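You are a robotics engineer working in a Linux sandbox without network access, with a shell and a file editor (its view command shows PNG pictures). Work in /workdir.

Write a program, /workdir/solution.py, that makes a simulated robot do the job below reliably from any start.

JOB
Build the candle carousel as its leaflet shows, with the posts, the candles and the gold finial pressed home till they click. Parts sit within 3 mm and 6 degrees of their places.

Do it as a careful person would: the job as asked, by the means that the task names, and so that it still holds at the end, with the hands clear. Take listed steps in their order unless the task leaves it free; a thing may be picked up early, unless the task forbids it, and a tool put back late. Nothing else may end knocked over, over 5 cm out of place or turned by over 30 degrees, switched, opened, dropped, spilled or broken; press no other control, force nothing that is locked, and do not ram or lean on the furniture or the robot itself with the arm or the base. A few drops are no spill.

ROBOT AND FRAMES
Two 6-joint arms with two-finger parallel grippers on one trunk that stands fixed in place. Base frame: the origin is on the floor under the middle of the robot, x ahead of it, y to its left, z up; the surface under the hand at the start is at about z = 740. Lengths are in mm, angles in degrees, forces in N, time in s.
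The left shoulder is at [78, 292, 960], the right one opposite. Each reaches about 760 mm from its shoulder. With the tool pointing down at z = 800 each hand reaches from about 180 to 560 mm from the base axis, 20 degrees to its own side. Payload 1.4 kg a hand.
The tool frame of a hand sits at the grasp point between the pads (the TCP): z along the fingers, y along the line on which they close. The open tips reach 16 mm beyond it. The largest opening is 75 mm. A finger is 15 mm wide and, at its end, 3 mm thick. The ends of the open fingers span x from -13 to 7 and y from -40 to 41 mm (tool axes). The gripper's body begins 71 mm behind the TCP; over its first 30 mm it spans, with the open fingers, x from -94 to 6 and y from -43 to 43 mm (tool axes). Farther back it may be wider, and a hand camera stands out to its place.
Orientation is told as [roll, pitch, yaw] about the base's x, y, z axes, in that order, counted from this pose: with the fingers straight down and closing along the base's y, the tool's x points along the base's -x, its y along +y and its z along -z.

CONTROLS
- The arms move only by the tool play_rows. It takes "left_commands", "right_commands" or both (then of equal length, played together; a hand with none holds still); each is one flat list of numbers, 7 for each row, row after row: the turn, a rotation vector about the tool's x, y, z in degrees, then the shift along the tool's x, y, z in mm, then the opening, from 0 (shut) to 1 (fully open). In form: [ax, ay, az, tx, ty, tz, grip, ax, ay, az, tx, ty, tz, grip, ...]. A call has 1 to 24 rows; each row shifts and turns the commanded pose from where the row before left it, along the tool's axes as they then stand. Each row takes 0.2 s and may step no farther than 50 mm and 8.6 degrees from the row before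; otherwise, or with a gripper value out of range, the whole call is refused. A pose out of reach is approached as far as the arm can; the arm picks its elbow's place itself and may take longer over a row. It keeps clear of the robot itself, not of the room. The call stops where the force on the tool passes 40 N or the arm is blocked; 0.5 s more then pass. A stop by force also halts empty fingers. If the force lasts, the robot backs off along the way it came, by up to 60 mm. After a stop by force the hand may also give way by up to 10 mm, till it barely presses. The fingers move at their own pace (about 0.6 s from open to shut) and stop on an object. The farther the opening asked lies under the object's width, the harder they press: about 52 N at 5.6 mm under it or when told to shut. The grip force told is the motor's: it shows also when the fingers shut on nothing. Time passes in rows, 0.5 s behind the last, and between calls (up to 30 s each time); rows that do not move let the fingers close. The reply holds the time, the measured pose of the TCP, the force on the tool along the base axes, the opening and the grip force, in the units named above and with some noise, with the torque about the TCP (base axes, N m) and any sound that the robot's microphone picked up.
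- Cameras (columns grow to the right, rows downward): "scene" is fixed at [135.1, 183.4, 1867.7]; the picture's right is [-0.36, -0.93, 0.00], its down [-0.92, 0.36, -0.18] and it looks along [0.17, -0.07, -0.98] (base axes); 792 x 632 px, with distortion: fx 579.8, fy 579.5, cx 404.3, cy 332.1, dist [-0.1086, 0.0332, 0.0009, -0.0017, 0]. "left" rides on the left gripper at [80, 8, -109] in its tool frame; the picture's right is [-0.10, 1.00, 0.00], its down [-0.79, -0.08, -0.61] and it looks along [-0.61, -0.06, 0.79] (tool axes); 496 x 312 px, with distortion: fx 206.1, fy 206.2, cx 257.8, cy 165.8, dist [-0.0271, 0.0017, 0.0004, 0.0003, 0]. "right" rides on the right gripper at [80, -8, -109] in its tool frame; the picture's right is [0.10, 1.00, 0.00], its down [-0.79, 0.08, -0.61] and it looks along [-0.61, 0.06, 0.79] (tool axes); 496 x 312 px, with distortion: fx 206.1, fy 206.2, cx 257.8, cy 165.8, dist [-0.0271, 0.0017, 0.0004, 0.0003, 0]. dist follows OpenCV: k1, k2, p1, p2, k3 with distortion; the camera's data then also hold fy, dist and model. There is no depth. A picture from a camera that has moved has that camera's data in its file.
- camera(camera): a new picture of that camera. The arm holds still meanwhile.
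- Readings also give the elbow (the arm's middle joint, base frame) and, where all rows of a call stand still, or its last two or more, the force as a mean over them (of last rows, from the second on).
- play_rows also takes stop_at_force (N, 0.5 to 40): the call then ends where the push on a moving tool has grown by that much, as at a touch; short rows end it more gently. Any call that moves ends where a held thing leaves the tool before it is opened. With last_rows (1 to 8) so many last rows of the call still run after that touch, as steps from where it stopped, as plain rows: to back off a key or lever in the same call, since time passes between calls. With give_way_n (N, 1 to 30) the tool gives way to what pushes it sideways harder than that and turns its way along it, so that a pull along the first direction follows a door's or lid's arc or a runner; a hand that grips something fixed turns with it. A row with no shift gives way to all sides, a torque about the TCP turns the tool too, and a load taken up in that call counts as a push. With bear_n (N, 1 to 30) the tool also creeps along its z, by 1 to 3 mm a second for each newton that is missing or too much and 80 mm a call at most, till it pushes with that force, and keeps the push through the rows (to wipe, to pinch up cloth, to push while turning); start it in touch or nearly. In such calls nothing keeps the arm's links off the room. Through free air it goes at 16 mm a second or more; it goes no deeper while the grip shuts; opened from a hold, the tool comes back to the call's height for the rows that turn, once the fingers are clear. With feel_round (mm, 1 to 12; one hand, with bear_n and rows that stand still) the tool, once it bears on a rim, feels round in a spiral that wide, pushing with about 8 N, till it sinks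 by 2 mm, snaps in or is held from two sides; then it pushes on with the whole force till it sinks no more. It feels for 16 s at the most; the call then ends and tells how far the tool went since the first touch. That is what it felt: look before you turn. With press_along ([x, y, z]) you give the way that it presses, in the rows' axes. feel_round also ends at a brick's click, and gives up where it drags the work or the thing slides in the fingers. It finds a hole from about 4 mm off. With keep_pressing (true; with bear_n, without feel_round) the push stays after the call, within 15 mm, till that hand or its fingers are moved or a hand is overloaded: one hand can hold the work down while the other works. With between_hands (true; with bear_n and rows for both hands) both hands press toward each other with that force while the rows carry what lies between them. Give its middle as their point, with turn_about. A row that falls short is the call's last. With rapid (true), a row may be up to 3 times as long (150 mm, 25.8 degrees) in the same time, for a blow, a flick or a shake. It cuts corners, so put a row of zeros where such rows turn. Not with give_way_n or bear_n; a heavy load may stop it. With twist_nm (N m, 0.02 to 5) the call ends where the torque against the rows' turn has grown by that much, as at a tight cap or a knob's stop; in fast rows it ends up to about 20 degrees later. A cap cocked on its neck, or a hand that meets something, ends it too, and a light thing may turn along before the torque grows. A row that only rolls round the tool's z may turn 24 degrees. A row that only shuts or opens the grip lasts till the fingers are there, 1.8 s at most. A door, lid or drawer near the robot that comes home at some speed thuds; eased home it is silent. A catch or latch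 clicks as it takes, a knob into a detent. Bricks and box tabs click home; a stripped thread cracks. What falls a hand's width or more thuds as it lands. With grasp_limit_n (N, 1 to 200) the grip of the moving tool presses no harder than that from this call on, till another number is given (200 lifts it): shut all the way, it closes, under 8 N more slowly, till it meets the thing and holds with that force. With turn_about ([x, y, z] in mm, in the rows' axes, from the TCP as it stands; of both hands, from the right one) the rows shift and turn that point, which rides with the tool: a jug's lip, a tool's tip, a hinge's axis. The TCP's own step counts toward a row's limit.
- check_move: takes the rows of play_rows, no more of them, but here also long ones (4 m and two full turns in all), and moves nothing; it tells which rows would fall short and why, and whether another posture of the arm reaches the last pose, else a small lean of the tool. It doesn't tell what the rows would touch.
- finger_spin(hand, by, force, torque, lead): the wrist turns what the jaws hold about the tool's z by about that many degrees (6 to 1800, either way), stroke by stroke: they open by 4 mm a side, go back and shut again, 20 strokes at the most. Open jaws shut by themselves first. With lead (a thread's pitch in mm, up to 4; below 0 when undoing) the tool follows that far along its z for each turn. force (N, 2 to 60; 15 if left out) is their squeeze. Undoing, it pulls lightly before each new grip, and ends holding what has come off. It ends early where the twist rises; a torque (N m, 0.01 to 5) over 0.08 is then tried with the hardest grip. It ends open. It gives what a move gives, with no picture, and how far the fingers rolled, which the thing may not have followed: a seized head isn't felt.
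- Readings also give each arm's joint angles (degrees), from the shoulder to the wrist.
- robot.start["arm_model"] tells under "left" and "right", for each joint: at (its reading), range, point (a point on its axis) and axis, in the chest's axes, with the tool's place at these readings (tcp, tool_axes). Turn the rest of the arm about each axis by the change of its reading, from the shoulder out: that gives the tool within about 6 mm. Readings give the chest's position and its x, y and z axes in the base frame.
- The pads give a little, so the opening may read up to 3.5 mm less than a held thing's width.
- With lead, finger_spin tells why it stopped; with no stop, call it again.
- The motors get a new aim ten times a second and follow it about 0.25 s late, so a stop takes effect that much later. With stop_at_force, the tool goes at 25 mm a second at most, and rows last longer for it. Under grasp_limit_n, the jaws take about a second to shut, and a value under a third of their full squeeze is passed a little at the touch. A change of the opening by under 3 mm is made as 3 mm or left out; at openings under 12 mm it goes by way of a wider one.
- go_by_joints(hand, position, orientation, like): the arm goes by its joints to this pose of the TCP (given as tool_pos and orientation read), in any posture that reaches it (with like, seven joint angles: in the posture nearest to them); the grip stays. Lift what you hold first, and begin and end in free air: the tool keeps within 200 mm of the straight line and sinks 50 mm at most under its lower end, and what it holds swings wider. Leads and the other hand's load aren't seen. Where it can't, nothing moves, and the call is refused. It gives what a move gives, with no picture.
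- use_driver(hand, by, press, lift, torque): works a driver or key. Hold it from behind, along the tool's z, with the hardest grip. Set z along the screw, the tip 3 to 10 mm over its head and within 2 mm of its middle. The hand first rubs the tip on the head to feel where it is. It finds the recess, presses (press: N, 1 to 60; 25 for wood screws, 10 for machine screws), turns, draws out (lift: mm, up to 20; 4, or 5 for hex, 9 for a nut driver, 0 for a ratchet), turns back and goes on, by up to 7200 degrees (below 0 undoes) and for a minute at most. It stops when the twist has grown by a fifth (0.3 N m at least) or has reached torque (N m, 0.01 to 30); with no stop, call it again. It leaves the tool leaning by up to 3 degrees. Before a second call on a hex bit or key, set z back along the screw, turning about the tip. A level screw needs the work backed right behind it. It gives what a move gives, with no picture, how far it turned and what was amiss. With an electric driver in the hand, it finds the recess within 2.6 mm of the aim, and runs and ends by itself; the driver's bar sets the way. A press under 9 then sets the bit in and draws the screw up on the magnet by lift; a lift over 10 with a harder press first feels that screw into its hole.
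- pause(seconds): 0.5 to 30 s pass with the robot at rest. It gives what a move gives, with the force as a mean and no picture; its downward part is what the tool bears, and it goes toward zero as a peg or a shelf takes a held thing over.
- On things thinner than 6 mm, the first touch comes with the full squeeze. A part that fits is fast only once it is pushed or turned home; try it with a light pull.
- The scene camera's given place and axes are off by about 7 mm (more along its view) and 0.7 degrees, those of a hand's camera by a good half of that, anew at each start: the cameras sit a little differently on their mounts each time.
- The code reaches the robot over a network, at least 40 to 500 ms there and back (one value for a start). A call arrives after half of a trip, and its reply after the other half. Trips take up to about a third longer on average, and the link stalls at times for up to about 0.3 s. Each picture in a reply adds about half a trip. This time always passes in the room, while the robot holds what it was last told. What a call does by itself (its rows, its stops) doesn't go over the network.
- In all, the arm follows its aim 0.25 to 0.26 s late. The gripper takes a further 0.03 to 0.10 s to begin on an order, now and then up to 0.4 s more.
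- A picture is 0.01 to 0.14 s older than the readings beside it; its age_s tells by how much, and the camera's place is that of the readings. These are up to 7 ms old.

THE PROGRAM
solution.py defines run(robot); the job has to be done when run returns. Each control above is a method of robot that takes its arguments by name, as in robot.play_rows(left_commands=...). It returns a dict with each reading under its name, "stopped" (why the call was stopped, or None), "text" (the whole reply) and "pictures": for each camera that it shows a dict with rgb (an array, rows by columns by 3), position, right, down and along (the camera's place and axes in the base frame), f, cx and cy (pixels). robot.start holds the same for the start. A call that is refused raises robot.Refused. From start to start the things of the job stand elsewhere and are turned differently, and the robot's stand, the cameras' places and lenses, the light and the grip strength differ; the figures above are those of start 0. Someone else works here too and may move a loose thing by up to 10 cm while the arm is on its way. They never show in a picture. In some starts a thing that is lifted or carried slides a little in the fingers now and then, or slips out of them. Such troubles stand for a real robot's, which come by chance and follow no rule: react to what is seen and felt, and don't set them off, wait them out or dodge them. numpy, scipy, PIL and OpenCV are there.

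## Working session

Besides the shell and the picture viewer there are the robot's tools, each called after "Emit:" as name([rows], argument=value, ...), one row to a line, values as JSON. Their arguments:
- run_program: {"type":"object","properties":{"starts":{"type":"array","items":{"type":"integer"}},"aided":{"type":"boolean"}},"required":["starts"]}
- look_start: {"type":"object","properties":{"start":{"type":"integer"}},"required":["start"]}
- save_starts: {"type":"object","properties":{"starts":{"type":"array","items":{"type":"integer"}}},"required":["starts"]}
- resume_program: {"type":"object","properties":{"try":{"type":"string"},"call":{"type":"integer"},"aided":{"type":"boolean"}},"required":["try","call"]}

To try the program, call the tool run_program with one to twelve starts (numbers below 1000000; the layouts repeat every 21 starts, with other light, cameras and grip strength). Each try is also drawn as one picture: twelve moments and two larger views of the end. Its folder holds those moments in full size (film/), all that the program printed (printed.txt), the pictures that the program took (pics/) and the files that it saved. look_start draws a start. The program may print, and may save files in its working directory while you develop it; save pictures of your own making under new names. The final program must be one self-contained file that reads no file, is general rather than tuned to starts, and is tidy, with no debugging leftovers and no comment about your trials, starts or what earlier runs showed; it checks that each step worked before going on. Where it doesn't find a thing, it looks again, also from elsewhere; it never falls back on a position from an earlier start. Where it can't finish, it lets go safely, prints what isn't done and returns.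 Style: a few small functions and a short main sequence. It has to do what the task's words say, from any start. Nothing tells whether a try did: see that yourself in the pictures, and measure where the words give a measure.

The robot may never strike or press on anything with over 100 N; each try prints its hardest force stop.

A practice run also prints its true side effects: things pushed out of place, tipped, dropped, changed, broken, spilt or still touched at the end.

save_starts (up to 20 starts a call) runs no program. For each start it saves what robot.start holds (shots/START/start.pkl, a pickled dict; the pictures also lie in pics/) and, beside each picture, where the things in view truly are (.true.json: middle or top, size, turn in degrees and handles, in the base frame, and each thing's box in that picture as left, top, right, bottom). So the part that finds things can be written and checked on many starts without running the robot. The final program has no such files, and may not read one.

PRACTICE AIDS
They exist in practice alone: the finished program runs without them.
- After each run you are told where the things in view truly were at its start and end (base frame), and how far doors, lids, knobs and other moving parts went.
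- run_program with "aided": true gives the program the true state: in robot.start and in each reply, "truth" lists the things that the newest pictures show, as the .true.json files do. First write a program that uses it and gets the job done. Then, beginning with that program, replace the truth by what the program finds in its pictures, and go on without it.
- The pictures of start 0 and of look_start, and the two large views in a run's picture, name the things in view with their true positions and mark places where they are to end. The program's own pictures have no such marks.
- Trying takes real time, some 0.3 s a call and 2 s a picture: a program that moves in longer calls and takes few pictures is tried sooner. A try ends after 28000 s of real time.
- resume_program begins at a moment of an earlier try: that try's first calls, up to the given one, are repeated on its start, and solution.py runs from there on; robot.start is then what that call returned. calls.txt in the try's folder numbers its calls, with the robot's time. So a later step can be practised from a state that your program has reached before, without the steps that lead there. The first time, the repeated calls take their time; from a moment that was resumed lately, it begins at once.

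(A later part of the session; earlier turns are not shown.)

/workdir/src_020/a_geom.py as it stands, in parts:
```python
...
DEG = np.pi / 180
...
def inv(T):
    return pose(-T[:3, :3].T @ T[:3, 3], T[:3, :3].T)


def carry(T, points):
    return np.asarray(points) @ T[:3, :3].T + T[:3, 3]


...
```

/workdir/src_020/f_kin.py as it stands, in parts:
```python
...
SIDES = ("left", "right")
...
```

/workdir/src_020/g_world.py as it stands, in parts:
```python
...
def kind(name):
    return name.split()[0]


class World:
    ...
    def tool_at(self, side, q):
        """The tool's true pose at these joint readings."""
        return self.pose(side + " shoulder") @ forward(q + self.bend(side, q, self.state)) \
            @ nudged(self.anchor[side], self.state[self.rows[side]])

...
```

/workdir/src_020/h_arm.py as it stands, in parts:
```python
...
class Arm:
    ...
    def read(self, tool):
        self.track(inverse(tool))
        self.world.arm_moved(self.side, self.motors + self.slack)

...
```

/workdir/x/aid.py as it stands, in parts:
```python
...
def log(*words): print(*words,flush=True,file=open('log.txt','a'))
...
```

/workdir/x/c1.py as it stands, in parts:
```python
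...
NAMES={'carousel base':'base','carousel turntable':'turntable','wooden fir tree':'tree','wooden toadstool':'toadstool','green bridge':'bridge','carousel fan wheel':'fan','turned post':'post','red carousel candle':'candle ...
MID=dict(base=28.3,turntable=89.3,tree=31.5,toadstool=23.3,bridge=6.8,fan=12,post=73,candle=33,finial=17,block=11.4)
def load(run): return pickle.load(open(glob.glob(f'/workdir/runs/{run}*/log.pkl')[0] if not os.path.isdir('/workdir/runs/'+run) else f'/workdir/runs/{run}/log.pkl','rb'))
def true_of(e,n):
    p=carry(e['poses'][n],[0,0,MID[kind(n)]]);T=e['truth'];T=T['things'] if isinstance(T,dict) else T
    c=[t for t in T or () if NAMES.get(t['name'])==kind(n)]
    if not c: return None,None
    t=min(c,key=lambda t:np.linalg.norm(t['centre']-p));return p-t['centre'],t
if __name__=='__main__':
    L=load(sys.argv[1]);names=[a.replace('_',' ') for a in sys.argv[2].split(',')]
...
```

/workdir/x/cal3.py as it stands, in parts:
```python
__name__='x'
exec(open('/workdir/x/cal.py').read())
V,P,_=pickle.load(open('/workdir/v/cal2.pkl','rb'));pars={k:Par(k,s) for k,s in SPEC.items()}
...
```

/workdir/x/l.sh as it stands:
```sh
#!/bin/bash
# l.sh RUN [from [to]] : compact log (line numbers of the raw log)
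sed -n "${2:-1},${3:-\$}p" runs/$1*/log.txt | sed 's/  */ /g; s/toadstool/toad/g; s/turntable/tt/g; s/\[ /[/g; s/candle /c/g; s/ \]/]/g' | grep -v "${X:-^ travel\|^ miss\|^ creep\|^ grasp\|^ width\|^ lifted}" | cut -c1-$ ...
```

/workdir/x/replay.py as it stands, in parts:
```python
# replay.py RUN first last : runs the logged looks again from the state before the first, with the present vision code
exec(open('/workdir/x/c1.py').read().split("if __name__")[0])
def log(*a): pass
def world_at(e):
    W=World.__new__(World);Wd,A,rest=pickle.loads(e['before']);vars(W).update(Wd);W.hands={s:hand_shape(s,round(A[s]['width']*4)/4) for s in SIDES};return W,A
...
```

View /workdir/v/s.png

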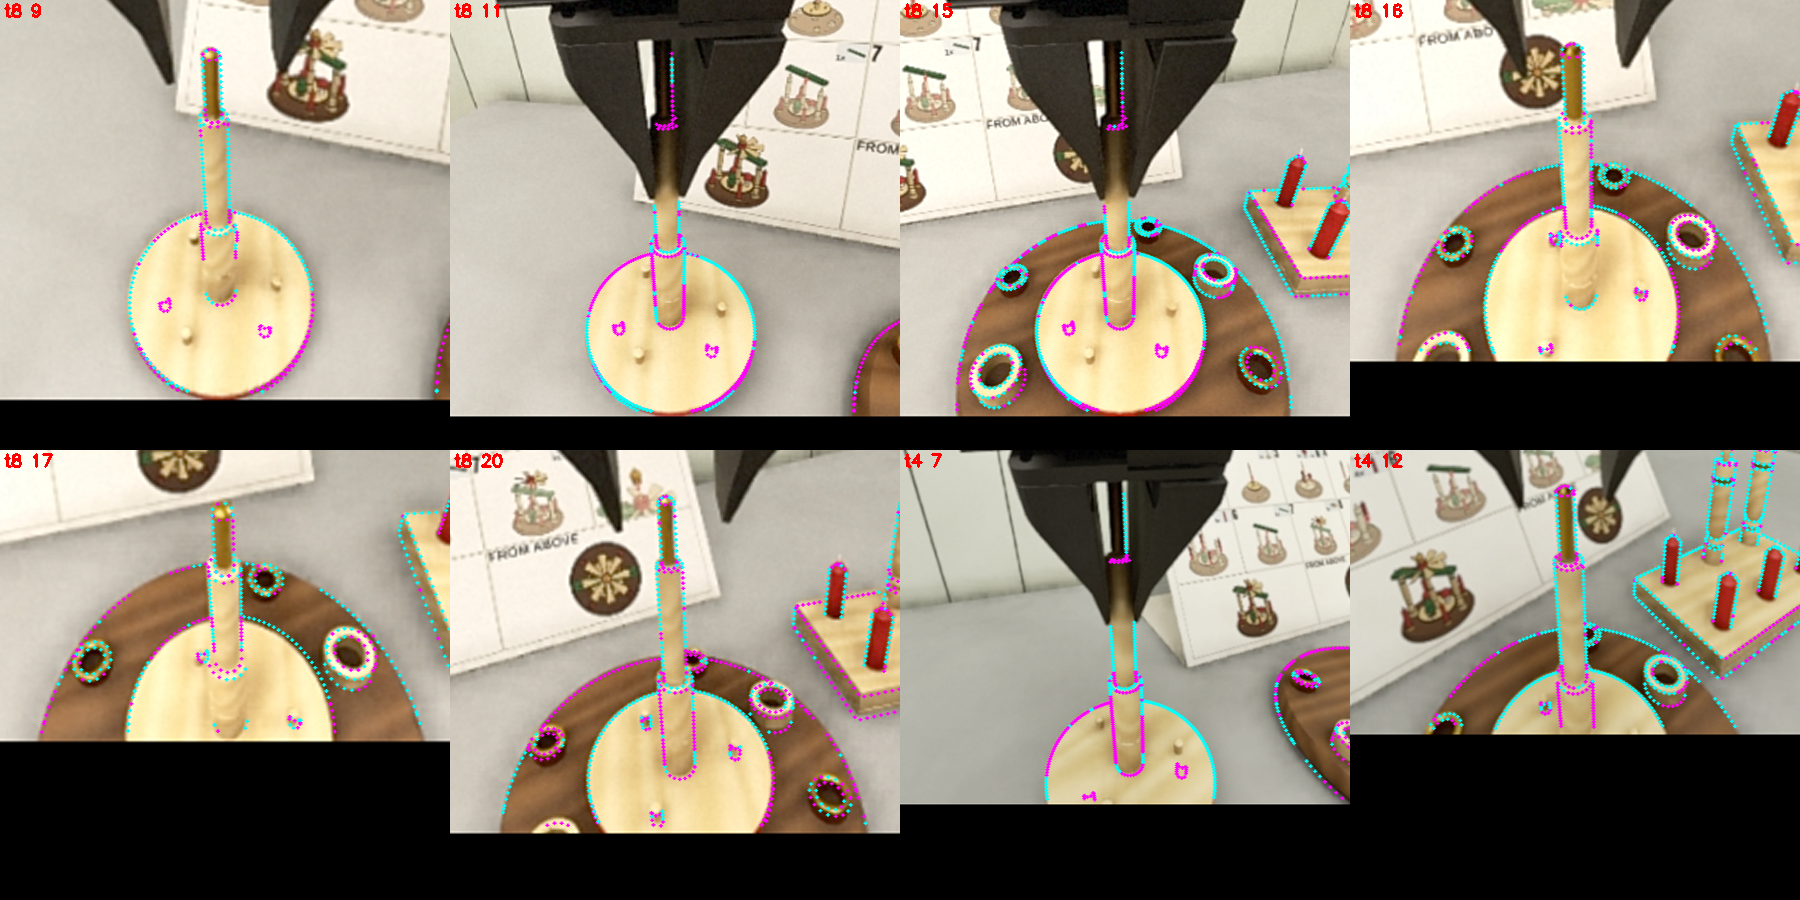

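```bash
cd /workdir && cat > x/c3.py <<'EOF'
# c3.py RUN : when did things that were not held move, according to the truth
exec(open('/workdir/x/c1.py').read().split("if __name__")[0])
L=load(sys.argv[1]);last={}
for i,e in enumerate(L):
    held=[n for n,p in e['parents'].items() if p in SIDES and 'camera' not in n];now={}
    for t in e['truth'] or (): now.setdefault(NAMES.get(t['name']),[]).append(t)
    for k,ts in now.items():
        if k is None: continue
        for t in ts:
            old=last.get(k,[])
            if not old: continue
            o=min(old,key=lambda o:np.linalg.norm(np.subtract(o['centre'],t['centre'])));d=np.linalg.norm(np.subtract(o['centre'],t['centre']))
            mine=any(kind(n)==k and np.linalg.norm(carry(ee['poses'][n],[0,0,MID[k]])-tt['centre'])<25 for ee,tt in((e,t),(L[i-1],o)) for n,p in ee['parents'].items() if p in SIDES and 'camera' not in n)
            if (d>float(sys.argv[2]) or k=='base' and abs(o['yaw']-t['yaw'])>1.5) and not mine and len(old)>=len(ts): print(i,e['tag'],e['side'],held,k,o['centre'],'->',t['centre'],'yaw',o['yaw'],t['yaw'],'tilt',t['tilt'])
        if len(ts)>=len(last.get(k,[])): last[k]=ts
EOF
python3 x/c3.py 020_start0 4.5 | sed 's/\.0//g' | head -50
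```

```text
36 look left ['toadstool 2'] base [457, 194, 768] -> [455, 191, 768] yaw -178 -176 tilt 0
36 look left ['toadstool 2'] turntable [459, 191, 856] -> [456, 187, 856] yaw 27 26 tilt 3
42 look left ['toadstool 2'] base [455, 188, 772] -> [450, 183, 770] yaw -175 -171 tilt 1
42 look left ['toadstool 2'] turntable [458, 182, 859] -> [453, 178, 857] yaw 28 28 tilt 4
95 look left ['toadstool 2'] base [453, 184, 772] -> [458, 188, 770] yaw -171 -174 tilt 1
95 look left ['toadstool 2'] turntable [461, 185, 859] -> [464, 188, 857] yaw 105 105 tilt 5
96 look left ['toadstool 2'] turntable [464, 188, 857] -> [471, 189, 859] yaw 105 105 tilt 7
99 look left ['toadstool 2'] turntable [469, 189, 858] -> [459, 189, 855] yaw 105 104 tilt 0
129 look left ['toadstool 1'] turntable [460, 189, 856] -> [470, 190, 859] yaw 87 86 tilt 6
129 look left ['toadstool 1'] toadstool [445, 218, 797] -> [449, 219, 802] yaw -10 -11 tilt 6
132 look left ['toadstool 1'] base [462, 188, 769] -> [472, 189, 772] yaw -174 -174 tilt 3
132 look left ['toadstool 1'] turntable [468, 190, 857] -> [482, 191, 859] yaw 87 87 tilt 7
132 look left ['toadstool 1'] toadstool [450, 218, 799] -> [461, 219, 802] yaw -10 -10 tilt 7
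134 look left ['toadstool 1'] turntable [479, 188, 858] -> [469, 191, 856] yaw 86 95 tilt 2
134 look left ['toadstool 1'] toadstool [459, 218, 801] -> [451, 216, 796] yaw -10 4 tilt 2
163 look left ['toadstool 1'] turntable [470, 188, 855] -> [480, 191, 859] yaw 94 91 tilt 6
163 look left ['toadstool 1'] toadstool [452, 215, 797] -> [457, 217, 802] yaw 3 0 tilt 6
164 look left ['toadstool 1'] turntable [480, 191, 859] -> [470, 189, 855] yaw 91 93 tilt 0
164 look left ['toadstool 1'] toadstool [457, 217, 802] -> [453, 217, 797] yaw 0 -1 tilt 0
170 look left [] turntable [468, 192, 856] -> [471, 188, 855] yaw 94 97 tilt 0
176 look left ['tree'] toadstool [490, 159, 797] -> [485, 157, 797] yaw -111 -117 tilt 1
209 look left [] toadstool [452, 217, 797] -> [465, 221, 797] yaw -1 50 tilt 0
224 look right ['tree'] toadstool [469, 223, 797] -> [475, 221, 797] yaw 42 32 tilt 0
224 look right ['tree'] toadstool [475, 156, 797] -> [470, 154, 797] yaw 161 151 tilt 0
233 look right ['tree'] toadstool [483, 218, 797] -> [490, 214, 797] yaw 18 4 tilt 0
233 look right ['tree'] toadstool [462, 155, 797] -> [454, 158, 797] yaw 136 123 tilt 0
236 look right ['tree'] toadstool [490, 214, 797] -> [495, 209, 797] yaw 4 -8 tilt 0
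236 look right ['tree'] toadstool [454, 158, 798] -> [448, 162, 797] yaw 123 110 tilt 0
239 look right ['tree'] turntable [472, 187, 856] -> [467, 187, 856] yaw -161 -156 tilt 1
242 look right ['tree'] base [468, 188, 768] -> [480, 131, 768] yaw -174 -165 tilt 0
242 look right ['tree'] turntable [467, 187, 856] -> [480, 131, 855] yaw -156 -112 tilt 0
242 look right ['tree'] toadstool [493, 210, 798] -> [628, 280, 755] yaw -5 140 tilt 87
242 look right ['tree'] toadstool [448, 160, 797] -> [484, 99, 797] yaw 118 158 tilt 0
242 look right ['tree'] post [565, -36, 818] -> [567, -48, 818] yaw -86 -82 tilt 0
242 look right ['tree'] post [570, -96, 818] -> [576, -107, 818] yaw -86 -82 tilt 0
242 look right ['tree'] candle [501, 19, 778] -> [499, 3, 778] yaw -86 -82 tilt 0
242 look right ['tree'] candle [505, -41, 778] -> [508, -57, 778] yaw -86 -82 tilt 0
242 look right ['tree'] candle [510, -101, 778] -> [517, -116, 778] yaw -86 -82 tilt 0
242 look right ['tree'] candle [560, 24, 778] -> [559, 12, 778] yaw -86 -82 tilt 0
242 look right ['tree'] block [535, -39, 751] -> [538, -52, 751] yaw -86 -82 tilt 0
289 look left [] candle [558, 12, 778] -> [552, 87, 793] yaw -82 -49 tilt 0
290 survey scene [] candle [558, 12, 778] -> [552, 87, 793] yaw -82 -49 tilt 0
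298 look left [] candle [552, 87, 793] -> [519, 207, 793] yaw -49 -22 tilt 0
```

```bash
cd /workdir && n=$(grep -n "look 34 " runs/020_start0/log.txt | cut -d: -f1); X='^ miss\|^ creep\|^ spin' x/l.sh 020_start0 $n $((n+45)) | cut -c1-130; echo ......; n=$(grep -n "look 239 " runs/020_start0/log.txt | cut -d: -f1); X='^ miss\|^ creep\|^ spin' x/l.sh 020_start0 $((n-8)) $((n+42)) | cut -c1-170
```

```text
 look 34 base 0.51 0.9/0.1, tt 0.75 3.3/3.3, toad 2 0.77 0.0/0.0
 look 35 base 0.54 0.6/0.1, tt 0.75 1.0/1.0, toad 2 0.65 0.0/0.0
 drop [4.3 -0.91 10.53] tilt 3.5 F [-3. 0. 1.] t 260.9 
 sink [1.34 -1.89 8.81] tilt 1.4 F [-6. 3. 3.] t 265.2 
 sink [-0.36 -3.68 7.07] tilt 2.0 F [-5. 5. 8.] t 268.3 
 MISS [-0.36 -3.68 7.07] tilt 2.0 F [-5. 5. 8.] t 268.3 
 look 36 base 0.55 5.5/5.4, tt 0.73 1.3/1.4, toad 2 0.72 0.0/0.0
 hover [4.05 0.77 18.14] tilt 1.5 F [3. 4. -1.] t 273.2 
 look 37 base 0.46 1.3/0.4, tt 0.76 1.8/1.9, toad 2 0.71 0.0/0.0
......
 drop [32.97 -0.9 54.6] tilt 10.7 F [-4. -5. -1.] t 1837.8 
 sink [5.75 -0.23 3.73] tilt 3.0 F [-1. 2. 9.] t 1851.1 
 sink [7.09 -0.4 3.31] tilt 3.6 F [0. 3. 10.] t 1856.6 
 sink [13.63 -2.25 12.37] tilt 5.7 F [-2. -4. 2.] t 1863.3 
 MISS [13.63 -2.25 12.37] tilt 5.7 F [-2. -4. 2.] t 1863.3 
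 look 239 base 0.66 3.6/0.0, tt 0.72 4.8/4.8, toad 1 0.00 0.0/0.0, toad 2 0.52 0.8/0.0, tree 0.55 0.4/0.4
TROUBLE the tree did not go into its seat
 survey right 240 base 0.69, block 0.96, tt 0.72, c3 0.91, toad 1 0.03, toad 2 0.55, tree 0.57
 survey scene 241 base 0.70, block 0.92, fan 0.83, bridge 0.97, finial 0.90, tt 0.54, post 1 0.65, post 2 0.57, c1 0.68, c2 0.78, c3 0.71, c4 0.70, toad 2 1.00
 travel right 1 err [-0.43 -2.11 1.49] t 1876.9 
 look 242 tree 0.71 0.1/0.1
 look 243 tree 0.77 1.9/0.8
 survey scene 244 base 0.07, block 0.91, fan 0.30, bridge 0.97, finial 0.87, tt 0.05, post 1 0.65, post 2 0.62, c1 0.74, c2 0.72, c3 0.72, c4 0.77, toad 1 0.00, toad 2 0.
tree 103 left 50 t 1886.2
 travel right 1 err [-0.76 0.77 1.38] t 1898.8 
 travel left 1 err [-0.94 -2.77 -1.85] t 1908.4 
 look 245 tree 0.92 5.2/5.2
 travel left 1 err [3.75 -3.99 0.51] t 1913.0 
 look 246 tree 0.72 0.5/0.1
 grasp err [5.13 0.84 -4.41]
 grasp err [3.72 -1.57 -0.9]
 grasp err [1.58 0.59 -0.49]
 width 23.8 51.2 
 lifted 23.8 
 look 247 tree 0.68 0.7/0.7
 in hand [0.71 -0.14 -0.68 -0.31 0.7 0.39]
 travel left 3 err [-0.41 1.31 -2.78] t 1925.6 
 look 248 base 0.60 0.4/0.3, tt 0.69 3.4/3.2, toad 1 0.00 0.0/0.0, toad 2 0.12 0.0/0.0, tree 0.69 0.1/0.1
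 hover [0.9 0.88 12.89] tilt 0.8 F [-0. -0. 0.] t 1930.0 
 look 249 base 0.51 0.5/0.2, tt 0.71 0.2/0.1, toad 1 0.00 0.0/0.0, toad 2 0.04 0.0/0.0, tree 0.57 0.1/0.1
 look 250 base 0.52 0.2/0.0, tt 0.69 0.1/0.0, toad 1 0.00 0.0/0.0, toad 2 0.08 0.0/0.0, tree 0.57 0.0/0.0
 drop [-1.27 0.44 6.93] tilt 0.8 F [-1. 0. 1.] t 1938.6 
 sink [0.78 0.04 2.06] tilt 0.1 F [-3. 0. 1.] t 1940.7 
 sink [2.85 0.26 -1.61] tilt 0.9 F [0. -1. 3.] t 1942.0 
 look 251 base 0.45 0.6/0.0, tt 0.74 0.1/0.1, toad 1 0.00 0.0/0.0, toad 2 0.00 0.0/0.0, tree 0.58 0.1/0.1
 in [5.57 0.15 -0.16] tilt 1.3 F [2. 1. 1.] t 1943.0 
 MISS [5.57 0.15 -0.16] tilt 1.3 F [2. 1. 1.] t 1943.0 
```

```bash
cd /workdir && python3 x/show2.py 020_start0 35:turntable 36:turntable 42:turntable 96:turntable 224:turntable 239:turntable 241:turntable 242:turntable
```

```text
(no output)
```

View /workdir/v/s.png

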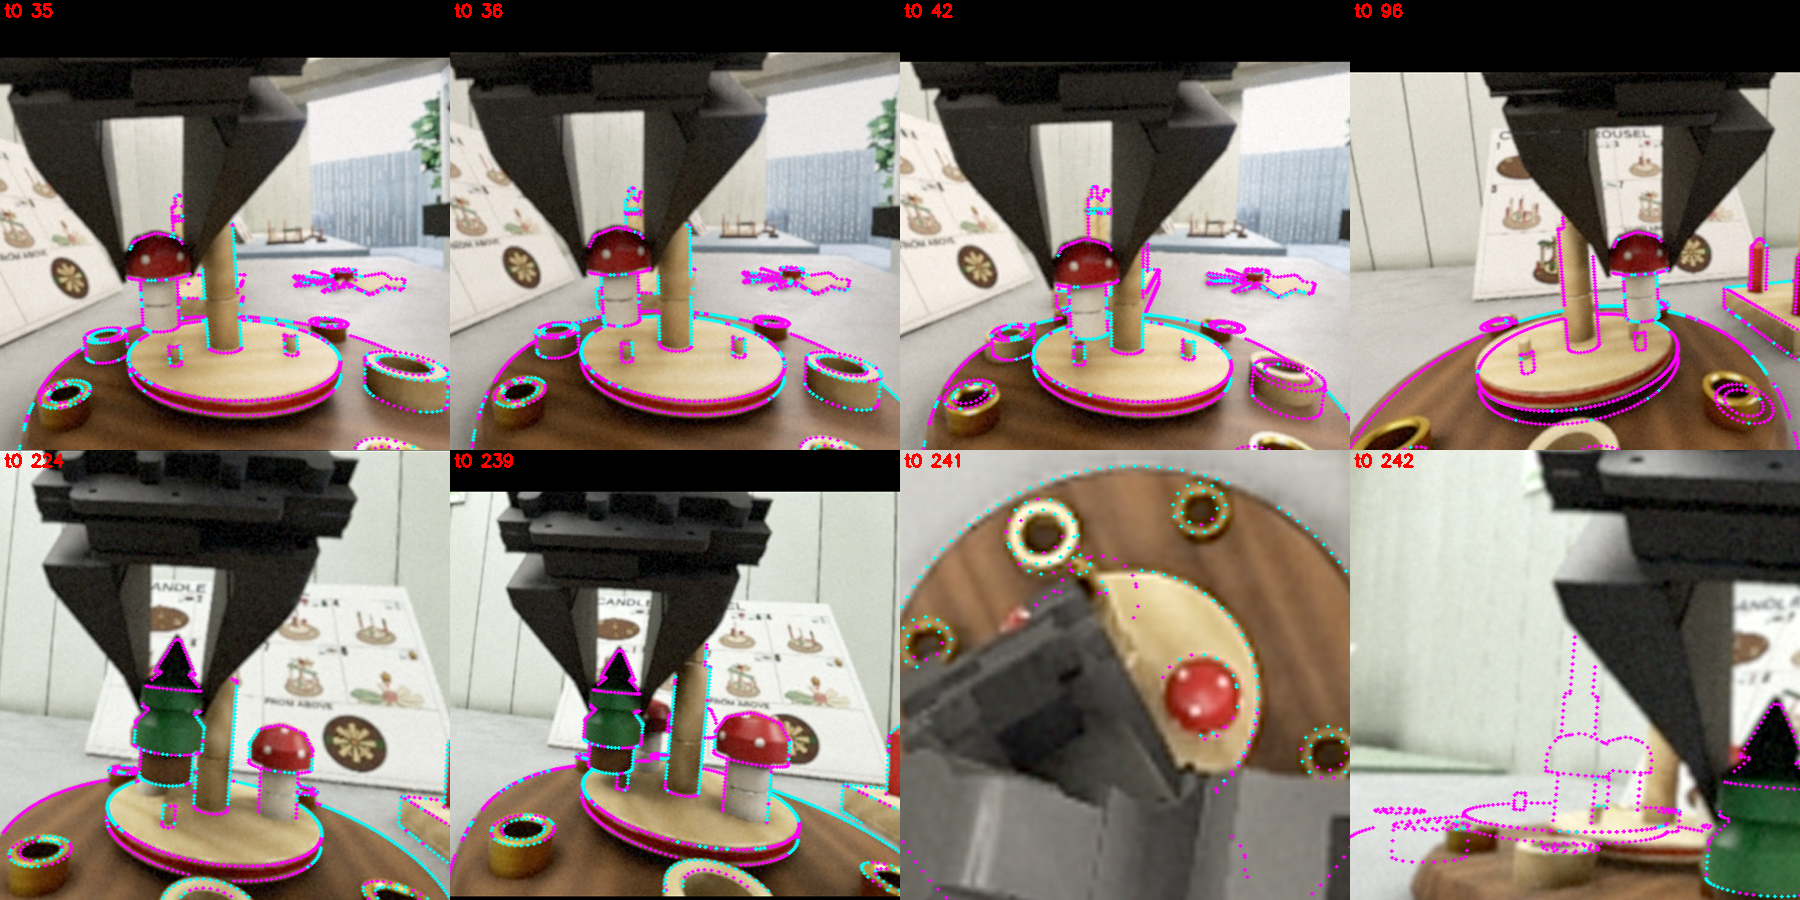

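```bash
cd /workdir && n=$(grep -n "look 239 " runs/020_start0/log.txt | cut -d: -f1); X='^ spin' x/l.sh 020_start0 $((n-38)) $((n-6)) | cut -c1-130; echo ......; n=$(grep -n "^candle 1 110" runs/020_start0/log.txt | cut -d: -f1); X='^ spin' x/l.sh 020_start0 $n $((n+62)) | cut -c1-150
```

```text
 hover [4.11 -0.03 28.43] tilt 1.2 F [-1. -0. 1.] t 1810.5 
 look 237 base 0.66 1.6/0.0, tt 0.78 3.1/3.2, toad 1 0.00 0.0/0.0, toad 2 0.59 0.6/0.0, tree 0.60 0.0/0.0
 miss [1.77 4.54 0.33 0.39] z 27.9
 creep 1 -0.36
 miss [1.3 3.56 0.31 0.41] z 27.3
 creep 1 -0.27
 miss [0.79 2.63 0.29 0.43] z 26.8
 creep 1 -0.19
 miss [0.79 2.63 0.29 0.43] z 26.8
 creep 1 -0.19
 miss [0.66 2.35 0.3 0.43] z 27.2
 creep 1 -0.17
 miss [0.53 2.55 0.3 0.41] z 27.0
 creep 1 -0.17
 miss [0.53 2.55 0.3 0.41] z 27.0
 creep 1 -0.17
 look 238 base 0.66 0.6/0.0, tt 0.74 0.8/0.9, toad 1 0.00 0.0/0.0, toad 2 0.60 0.7/0.0, tree 0.59 0.0/0.0
 miss [0.42 2.01 0.46 0.57] z 27.8
 creep 3 -0.60
 miss [14.78 -17.66 -0.46 1.5] z 84.1
 creep 4 1.00
 miss [13.91 -16.54 -0.45 1.46] z 79.5
 creep 4 1.00
 miss [15.16 -17.8 -0.51 1.52] z 81.4
 creep 4 1.00
 miss [13.65 -16.13 -0.46 1.46] z 72.4
 creep 4 1.00
 miss [13.35 -15.77 -0.45 1.44] z 71.6
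 creep 4 1.00
 miss [16.49 -18.9 -0.58 1.56] z 88.0
 creep 4 1.00
 drop [32.97 -0.9 54.6] tilt 10.7 F [-4. -5. -1.] t 1837.8 
......
c1 110 right 25 t 2234.1
 travel left 1 err [-6.39 -7.25 -5.42] t 2244.9 
 travel right 1 err [-1.79 1.46 -3.24] t 2252.8 
 look 300 block 0.94 0.8/0.1, c1 0.89 0.3/0.2
 travel right 1 err [-0.04 0.62 -0.57] t 2256.3 
 look 301 block 0.92 1.3/0.1, c1 0.93 0.4/0.2
 grasp err [-0.56 -1.23 -1.21]
 width 13.0 52.2 
 lifted 12.6 
 look 302 c1 0.95 0.3/0.3
 in hand [-0.35 0.03 0.46 0. -0.51 -0.]
 travel right 1 err [-0.14 1.47 -0.58] t 2262.6 
 look 303 base 0.80 1.0/0.0, tt 0.81 1.4/1.3, post 1 0.81 0.7/0.4, post 2 0.90 0.1/0.0, toad 2 0.00 0.0/0.0, tree 0.70 0.5/0.0, c1 0.89 0.1/0.1
 hover [3.97 0.23 18.16] tilt 0.6 F [0. 0. 1.] t 2265.4 
 look 304 base 0.87 0.6/0.0, tt 0.73 0.4/0.3, post 1 0.79 0.4/0.3, post 2 0.94 0.0/0.0, toad 2 0.00 0.0/0.0, tree 0.66 0.2/0.0, c1 0.92 0.0/0.0
 miss [0.67 0.91 0.09 0.03] z 18.5
 creep 3 0.23
 miss [1.93 1.22 -0.04 -0.02] z 16.4
 creep 3 0.52
 miss [0.21 0.04 -0.05 -0.] z 12.0
 look 305 base 0.88 0.6/0.0, tt 0.74 0.4/0.2, post 1 0.78 0.3/0.2, post 2 0.80 0.0/0.0, toad 2 0.00 0.0/0.0, tree 0.67 0.1/0.0, c1 0.82 1.2/1.2
 miss [-3.67 -1.29 1.14 0.44] z 11.9
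 drop [-5.12 0.52 9.92] tilt 4.9 F [-1. -2. 2.] t 2272.0 
 sink [-2.34 0.04 1.2] tilt 0.7 F [2. 2. -2.] t 2282.2 
 sink [-2.48 -0.52 -0.38] tilt 0.7 F [0. -0. 6.] t 2283.7 
 look 306 base 0.81 0.6/0.0, tt 0.70 0.4/0.2, post 1 0.82 0.5/0.2, toad 2 0.00 0.0/0.0, tree 0.72 0.1/0.0, c1 0.50 5.9/5.9
 in [-12. 0.83 6.32] tilt 11.0 F [0. 0. 2.] t 2284.7 
 MISS [-12. 0.83 6.32] tilt 11.0 F [0. 0. 2.] t 2284.7 
 look 307 base 0.80 0.7/0.0, tt 0.80 0.2/0.1, post 1 0.83 0.3/0.1, post 2 0.80 0.0/0.0, toad 2 0.00 0.0/0.0, tree 0.68 0.1/0.0, c1 0.79 0.2/0.2
 hover [3.16 -0.41 15.57] tilt 0.6 F [3. 2. -1.] t 2294.8 
 look 308 base 0.74 0.6/0.1, tt 0.75 0.5/0.2, post 1 0.82 0.4/0.2, post 2 0.87 0.0/0.0, toad 2 0.00 0.0/0.0, tree 0.65 0.2/0.0, c1 0.83 6.3/6.3
 miss [8.61 4.35 -1.36 -0.5] z 10.0
 drop [9.84 -0.5 7.53] tilt 5.7 F [-0. -0. 1.] t 2297.3 
 sink [10.23 -0.53 6.45] tilt 2.2 F [-3. -2. 0.] t 2305.4 
 sink [10.66 0.08 1.79] tilt 2.4 F [0. 1. 2.] t 2307.1 
 sink [10.9 0.04 2.47] tilt 2.2 F [1. -0. 1.] t 2308.8 
 look 309 base 0.73 0.3/0.0, tt 0.79 0.3/0.1, post 1 0.83 0.4/0.1, post 2 0.85 0.1/0.0, toad 2 0.00 0.0/0.0, tree 0.78 0.2/0.0, c1 0.84 1.1/1.1
 in [13.92 -0.02 3.99] tilt 1.9 F [1. 0. -1.] t 2309.9 
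 MISS [13.92 -0.02 3.99] tilt 1.9 F [1. 0. -1.] t 2309.9 
 look 310 base 0.76 0.7/0.0, tt 0.75 0.2/0.0, post 1 0.87 0.3/0.1, post 2 0.89 0.1/0.0, toad 2 0.00 0.0/0.0, tree 0.80 0.1/0.0, c1 0.89 2.9/2.8
 hover [1.82 0.32 14.66] tilt 0.9 F [-3. -3. 1.] t 2317.2 
 look 311 base 0.79 0.3/0.0, tt 0.77 0.3/0.1, post 1 0.85 0.2/0.0, post 2 0.92 0.0/0.0, toad 2 0.00 0.0/0.0, tree 0.70 0.0/0.0, c1 0.73 2.7/2.7
 miss [-5.42 -2.43 2.04 1.07] z 14.4
 creep 4 -1.00
 miss [-0.28 0.21 1.78 0.92] z 15.6
 look 312 base 0.81 0.2/0.0, tt 0.73 0.2/0.0, post 1 0.77 0.2/0.0, post 2 0.68 0.0/0.0, toad 2 0.00 0.0/0.0, tree 0.75 0.1/0.0, c1 0.90 3.0/3.0
 miss [7.85 4.83 -0.77 -0.44] z 17.0
 creep 3 1.00
 miss [5.75 3.23 -0.79 -0.45] z 11.7
 drop [4.35 0.09 8.68] tilt 3.3 F [0. 0. 1.] t 2323.7 
 sink [1.92 -0.48 3.06] tilt 0.3 F [-3. -2. -0.] t 2328.9 
 sink [2.26 -0.29 0.42] tilt 0.6 F [2. 2. 0.] t 2330.3 
 look 313 base 0.83 0.2/0.0, tt 0.74 0.2/0.0, post 1 0.86 0.1/0.0, toad 2 0.00 0.0/0.0, tree 0.80 0.1/0.0, c1 0.82 7.1/7.1
 in [-4.07 -0.33 7.51] tilt 5.1 F [-2. -2. -1.] t 2331.4 
 MISS [-4.07 -0.33 7.51] tilt 5.1 F [-2. -2. -1.] t 2331.4 
 look 314 base 0.82 0.9/0.0, tt 0.76 0.2/0.0, post 1 0.84 0.1/0.0, post 2 0.83 0.0/0.0, toad 2 0.00 0.0/0.0, tree 0.67 0.0/0.0, c1 0.85 6.4/6.4
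 hover [5.57 0.49 17.48] tilt 0.9 F [4. 4. -1.] t 2338.9 
 look 315 base 0.79 0.7/0.0, tt 0.72 0.1/0.0, post 1 0.83 0.2/0.1, post 2 0.81 0.1/0.0, toad 2 0.00 0.0/0.0, tree 0.66 0.1/0.0, c1 0.91 3.1/3.1
 miss [6.75 4.31 -1.66 -0.52] z 18.6
 creep 3 1.00
 miss [5.28 3.53 -1.68 -0.53] z 14.4
 creep 3 1.00
 miss [1.7 1.55 -1.62 -0.49] z 9.7
```

```bash
cd /workdir && python3 x/show2.py 020_start0 303:candle_1 304:candle_1 305:candle_1 306:candle_1 307:candle_1 308:candle_1 309:candle_1 313:candle_1;python3 x/c1.py 020_start0 base,candle_1 302 315; grep -n "" runs/020_start0/calls.txt | awk -F'[ =]' '1' | sed -n 1,3p | cut -c1-300; python3 - <<'EOF'
import pickle
L=pickle.load(open('/workdir/runs/020_start0/log.pkl','rb'));print(L[238]['call'],L[239]['call'])
EOF
```

```text
302 base [-1.1  1.8  0.8] [480.0, 132.0, 768.0] y-164 t0 | cand [1.5 2.5 1.2] [516.0, -114.0, 811.0] y-82 t0
303 base [-0.4  2.1  0.7] [480.0, 132.0, 768.0] y-164 t0 | cand [1.2 1.9 0.3] [439.0, 57.0, 826.0] y-62 t1
304 base [-0.4  2.   0.7] [480.0, 132.0, 768.0] y-164 t0 | cand [0.7 1.8 0.1] [442.0, 59.0, 812.0] y-62 t0
305 base [-0.4  2.   0.7] [480.0, 132.0, 768.0] y-164 t0 | cand [-0.1  2.2  0.3] [440.0, 56.0, 805.0] y-62 t0
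306 base [-0.4  2.   0.7] [480.0, 132.0, 768.0] y-164 t0 | cand [-4.2  1.5  5.2] [439.0, 56.0, 794.0] y-62 t4
307 base [-0.4  2.   0.7] [480.0, 132.0, 768.0] y-164 t0 | cand [-4.2  1.3  4.9] [439.0, 56.0, 807.0] y-62 t4
308 base [-0.4  2.   0.7] [480.0, 132.0, 768.0] y-164 t0 | cand [-1.5  1.9 -1.7] [446.0, 62.0, 805.0] y-62 t15
309 base [-0.4  2.   0.7] [480.0, 132.0, 768.0] y-164 t0 | cand [ 0.   2.3 -1.5] [450.0, 65.0, 799.0] y-62 t12
310 base [-0.4  2.   0.7] [480.0, 132.0, 768.0] y-164 t0 | cand [ 1.7  2.1 -0.1] [451.0, 66.0, 815.0] y-62 t12
311 base [-0.4  2.   0.7] [480.0, 132.0, 768.0] y-164 t0 | cand [-0.6  2.4 -1.4] [440.0, 56.0, 809.0] y-62 t4
312 base [-0.4  2.   0.7] [480.0, 132.0, 768.0] y-164 t0 | cand [ 3.3  1.7 -0.5] [443.0, 60.0, 811.0] y-62 t5
313 base [0.3 2.8 0.7] [480.0, 131.0, 768.0] y-164 t0 | cand [0.3 2.2 5.9] [440.0, 55.0, 795.0] y-62 t1
314 base [0.3 2.8 0.7] [480.0, 131.0, 768.0] y-164 t0 | cand [-0.7  2.  -0.8] [440.0, 55.0, 809.0] y-62 t1
315 base [0.3 2.8 0.7] [480.0, 131.0, 768.0] y-164 t0 | cand [ 1.8  1.8 -0.2] [444.0, 62.0, 812.0] y-62 t9
1:1 1.0 s go_by_joints
2:2 1.9 s go_by_joints
3:3 2.0 s camera
1029 1046
```

View /workdir/v/s.png

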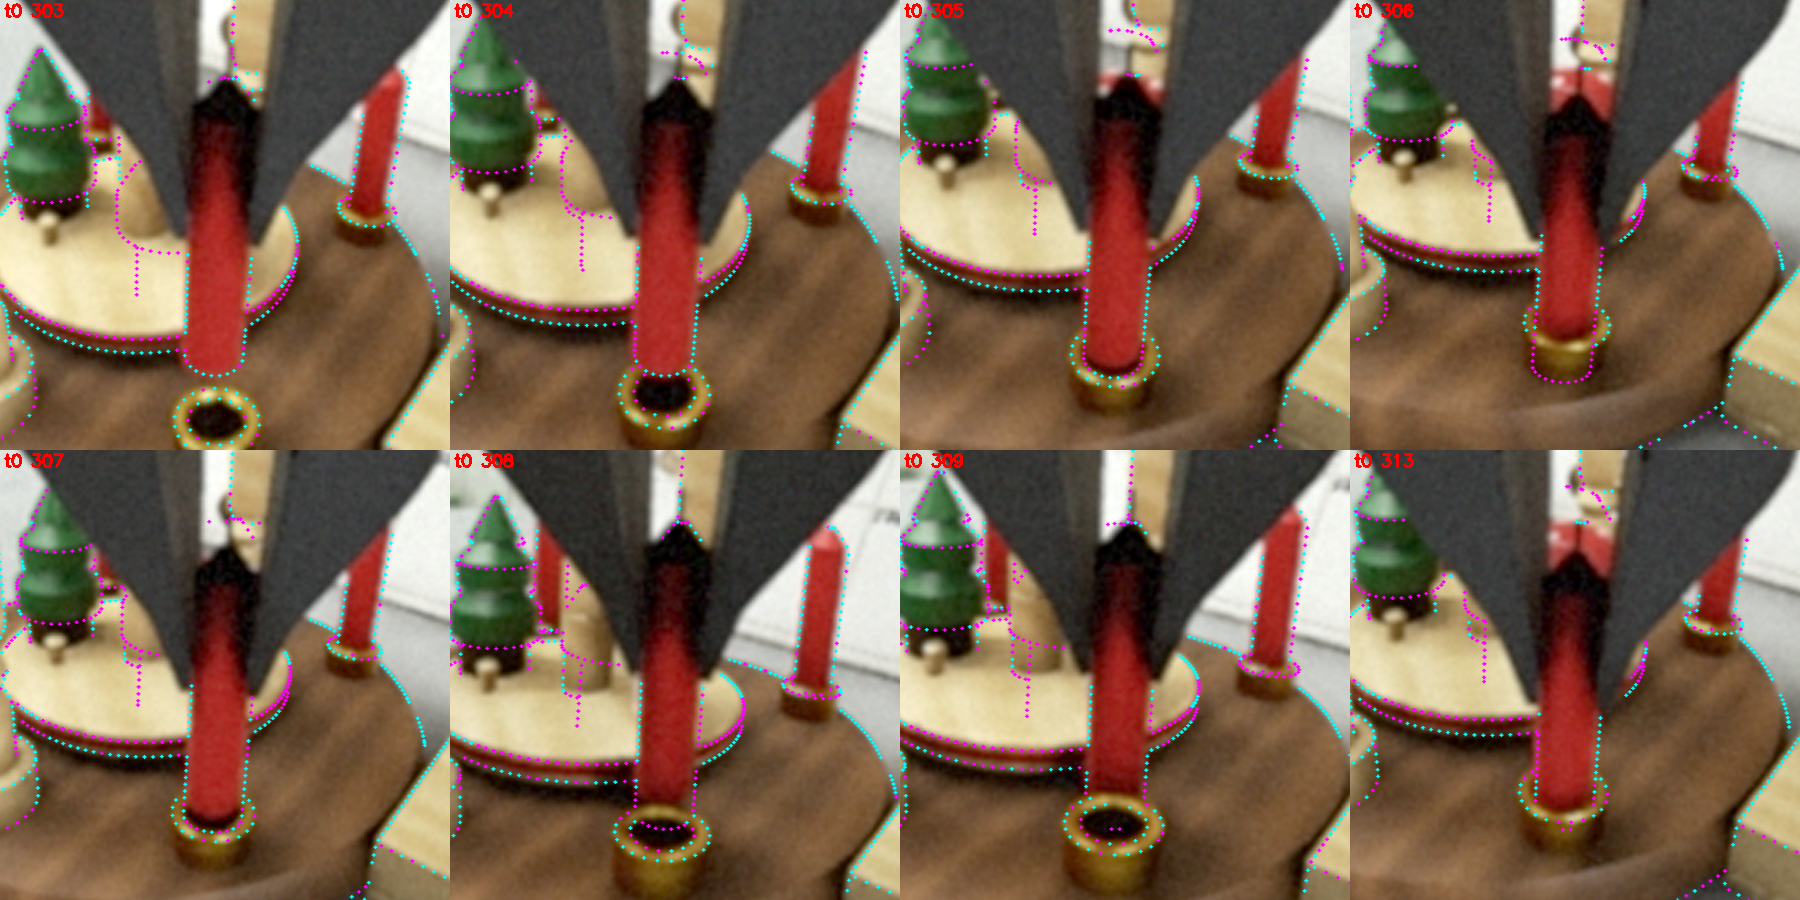

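```bash
cd /workdir && cat > x/c4.py <<'EOF'
# c4.py RUN... : true changes of held parts in the hand (believed hand pose, so with calibration drift)
exec(open('/workdir/x/replay.py').read().split("if __name__")[0])
for run in sys.argv[1:]:
  for f in sorted(glob.glob(f'/workdir/runs/{run}*/')):
    L=load(f.split('/')[-2]);last=None;count=0;eps=0
    for i,e in enumerate(L):
        held=[n for n,p in e['parents'].items() if p in SIDES and 'camera' not in n]
        if not held or e['side']=='scene': last=None if not held else last;continue
        n=held[0];side=e['parents'][n];d,t=true_of(e,n)
        if t is None: continue
        W,A=world_at(e);q=W.joints[side]
        if last and last[0]==n:
            Wn=W;H1=Wn.tool_at(side,last[1]);H2=Wn.tool_at(side,q)
            ref=next((r for r in ('base',) if r in e['poses']),None);off=true_of(e,ref)[0];off=off*[1,1,0] if off is not None else 0
            p1=carry(inv(H1),np.array(last[2]['centre'])+off);p2=carry(inv(H2),np.array(t['centre'])+off);count+=1
            ax=last[3];exp=np.arccos((H2[:3,:3]@ax)[2])/DEG;exp0=np.arccos((H1[:3,:3]@ax)[2])/DEG
            if np.linalg.norm(p2-p1)>3 or abs(abs(t['tilt']-exp)-abs(last[2]['tilt']-exp0))>3.5: print(f[-4:-1],i,n,'moved %.0f'%np.linalg.norm(H2[:3,3]-H1[:3,3]),'slip(world)',(H2[:3,:3]@(p2-p1)).round(1),'tilt',last[2]['tilt'],t['tilt'],'exp %.0f %.0f'%(exp0,exp))
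        else: eps+=1
        last=(n,q,t,(inv(e['poses'][side])@e['poses'][n])[:3,2])
    print(f[-4:-1],'pairs',count,'carries',eps)
EOF
python3 x/c4.py 020 | sed 's/\.0 / /g; s/  */ /g'; sed -n 1028,1034p runs/020_start0/calls.txt | cut -c1-200
```

```text
1028 1823.4 s play_rows
1029 1823.5 s camera
1030 1825.8 s play_rows
1031 1826.7 s play_rows
1032 1827.6 s go_by_joints
1033 1829.3 s play_rows
1034 1831.0 s play_rowsTraceback (most recent call last):
  File "/workdir/x/c4.py", line 2, in <module>
    exec(open('/workdir/x/replay.py').read().split("if __name__")[0])
    ~~~~^^^^^^^^^^^^^^^^^^^^^^^^^^^^^^^^^^^^^^^^^^^^^^^^^^^^^^^^^^^^^
  File "<string>", line 2
    exec(open('/workdir/x/c1.py').read().split("
                                               ^
SyntaxError: unterminated string literal (detected at line 2)
```

```bash
cd /workdir && python3 - <<'EOF'
import re,glob
for f in ['x/replay.py','x/c3.py','x/c4.py','x/cal.py']:
    s=open(f).read().replace('''.split("if __name__")[0])''','''.rsplit("if __na"+"me__",1)[0])''');open(f,'w').write(s)
EOF
python3 x/c4.py 020 | sed 's/\.0 / /g; s/  */ /g'
```

```text
rt0 20 toadstool 2 moved 376 slip(world) [ 0.7 -2.4 2.6] tilt 0 1 exp 0 0
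rt0 128 toadstool 1 moved 317 slip(world) [-1.6 1.8 3. ] tilt 0 5 exp 1 6
rt0 199 tree moved 13 slip(world) [-0.8 2.7 -2.7] tilt 10 11 exp 9 11
rt0 239 tree moved 22 slip(world) [-2.9 1.5 1.7] tilt 4 4 exp 2 3
rt0 242 tree moved 215 slip(world) [21.5 6.5 -2.9] tilt 4 1 exp 3 0
rt0 277 post 1 moved 273 slip(world) [2.8 1.4 3.6] tilt 1 1 exp 1 0
rt0 308 candle 1 moved 7 slip(world) [ 0.9 -0.6 0.3] tilt 4 15 exp 11 1
rt0 322 candle 1 moved 5 slip(world) [0.3 0.4 0.8] tilt 3 14 exp 11 1
rt0 324 candle 1 moved 14 slip(world) [ 1.1 0.7 -0.1] tilt 14 21 exp 8 0
rt0 326 candle 1 moved 7 slip(world) [-1.7 2.6 1.5] tilt 21 4 exp 18 1
rt0 338 candle 1 moved 12 slip(world) [ 0.8 -1.2 -1. ] tilt 2 7 exp 5 0
rt0 344 candle 1 moved 4 slip(world) [0.2 0.2 0.3] tilt 2 15 exp 12 1
rt0 350 candle 1 moved 22 slip(world) [ 2.2 -2.1 -0.1] tilt 2 2 exp 1 1
rt0 352 candle 1 moved 5 slip(world) [-2.6 2.4 -0.5] tilt 2 16 exp 14 0
rt0 356 candle 1 moved 5 slip(world) [-2.3 2.5 0.4] tilt 5 2 exp 4 1
rt0 359 candle 1 moved 9 slip(world) [-2.4 2.5 0.1] tilt 2 1 exp 2 1
rt0 378 candle 1 moved 4 slip(world) [-1.4 1.9 0.4] tilt 3 5 exp 2 0
rt0 389 candle 1 moved 22 slip(world) [ 0.4 -0.2 0.2] tilt 1 5 exp 7 3
rt0 432 fan moved 373 slip(world) [2.5 0.4 2.2] tilt 1 1 exp 0 1
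rt0 pairs 413 carries 17
t10 238 toadstool 2 moved 166 slip(world) [-1.9 1.3 1.1] tilt 77 27 exp 68 1
t10 pairs 207 carries 5
t12 12 turntable moved 265 slip(world) [-7.8 13.1 1.5] tilt 1 1 exp 1 1
t12 19 turntable moved 243 slip(world) [ 4.6 -3.8 -1.3] tilt 0 0 exp 0 0
t12 25 turntable moved 231 slip(world) [-0.5 5.2 1.9] tilt 1 1 exp 0 1
t12 pairs 26 carries 3
rt4 8 turntable moved 247 slip(world) [ 1.3 -2.3 -2. ] tilt 1 1 exp 1 0
rt4 17 toadstool 2 moved 344 slip(world) [ 3. -0.8 1.1] tilt 1 0 exp 1 0
rt4 80 toadstool 2 moved 68 slip(world) [-1.1 -3.2 0.7] tilt 3 1 exp 3 0
rt4 103 toadstool 2 moved 1 slip(world) [ 2.2 -2.4 -0.4] tilt 2 2 exp 2 3
rt4 107 toadstool 2 moved 196 slip(world) [ 3.3 -0.8 0.2] tilt 4 0 exp 5 0
rt4 144 toadstool 2 moved 62 slip(world) [0.9 4.2 0.6] tilt 1 0 exp 1 1
rt4 pairs 241 carries 4
rt6 215 toadstool 1 moved 11 slip(world) [1.9 3.3 2.3] tilt 5 4 exp 5 4
rt6 221 toadstool 1 moved 217 slip(world) [-3.4 -3.5 0.4] tilt 6 0 exp 6 0
rt6 pairs 155 carries 4
rt8 33 toadstool 2 moved 304 slip(world) [-1.8 3.1 1.9] tilt 2 1 exp 2 1
rt8 124 toadstool 1 moved 3 slip(world) [-1.7 -3.4 0.5] tilt 3 2 exp 3 2
rt8 166 post 1 moved 379 slip(world) [2.6 1.8 0.3] tilt 1 1 exp 0 1
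rt8 226 fan moved 376 slip(world) [2.1 2.1 0.6] tilt 1 0 exp 1 0
rt8 pairs 165 carries 14
```

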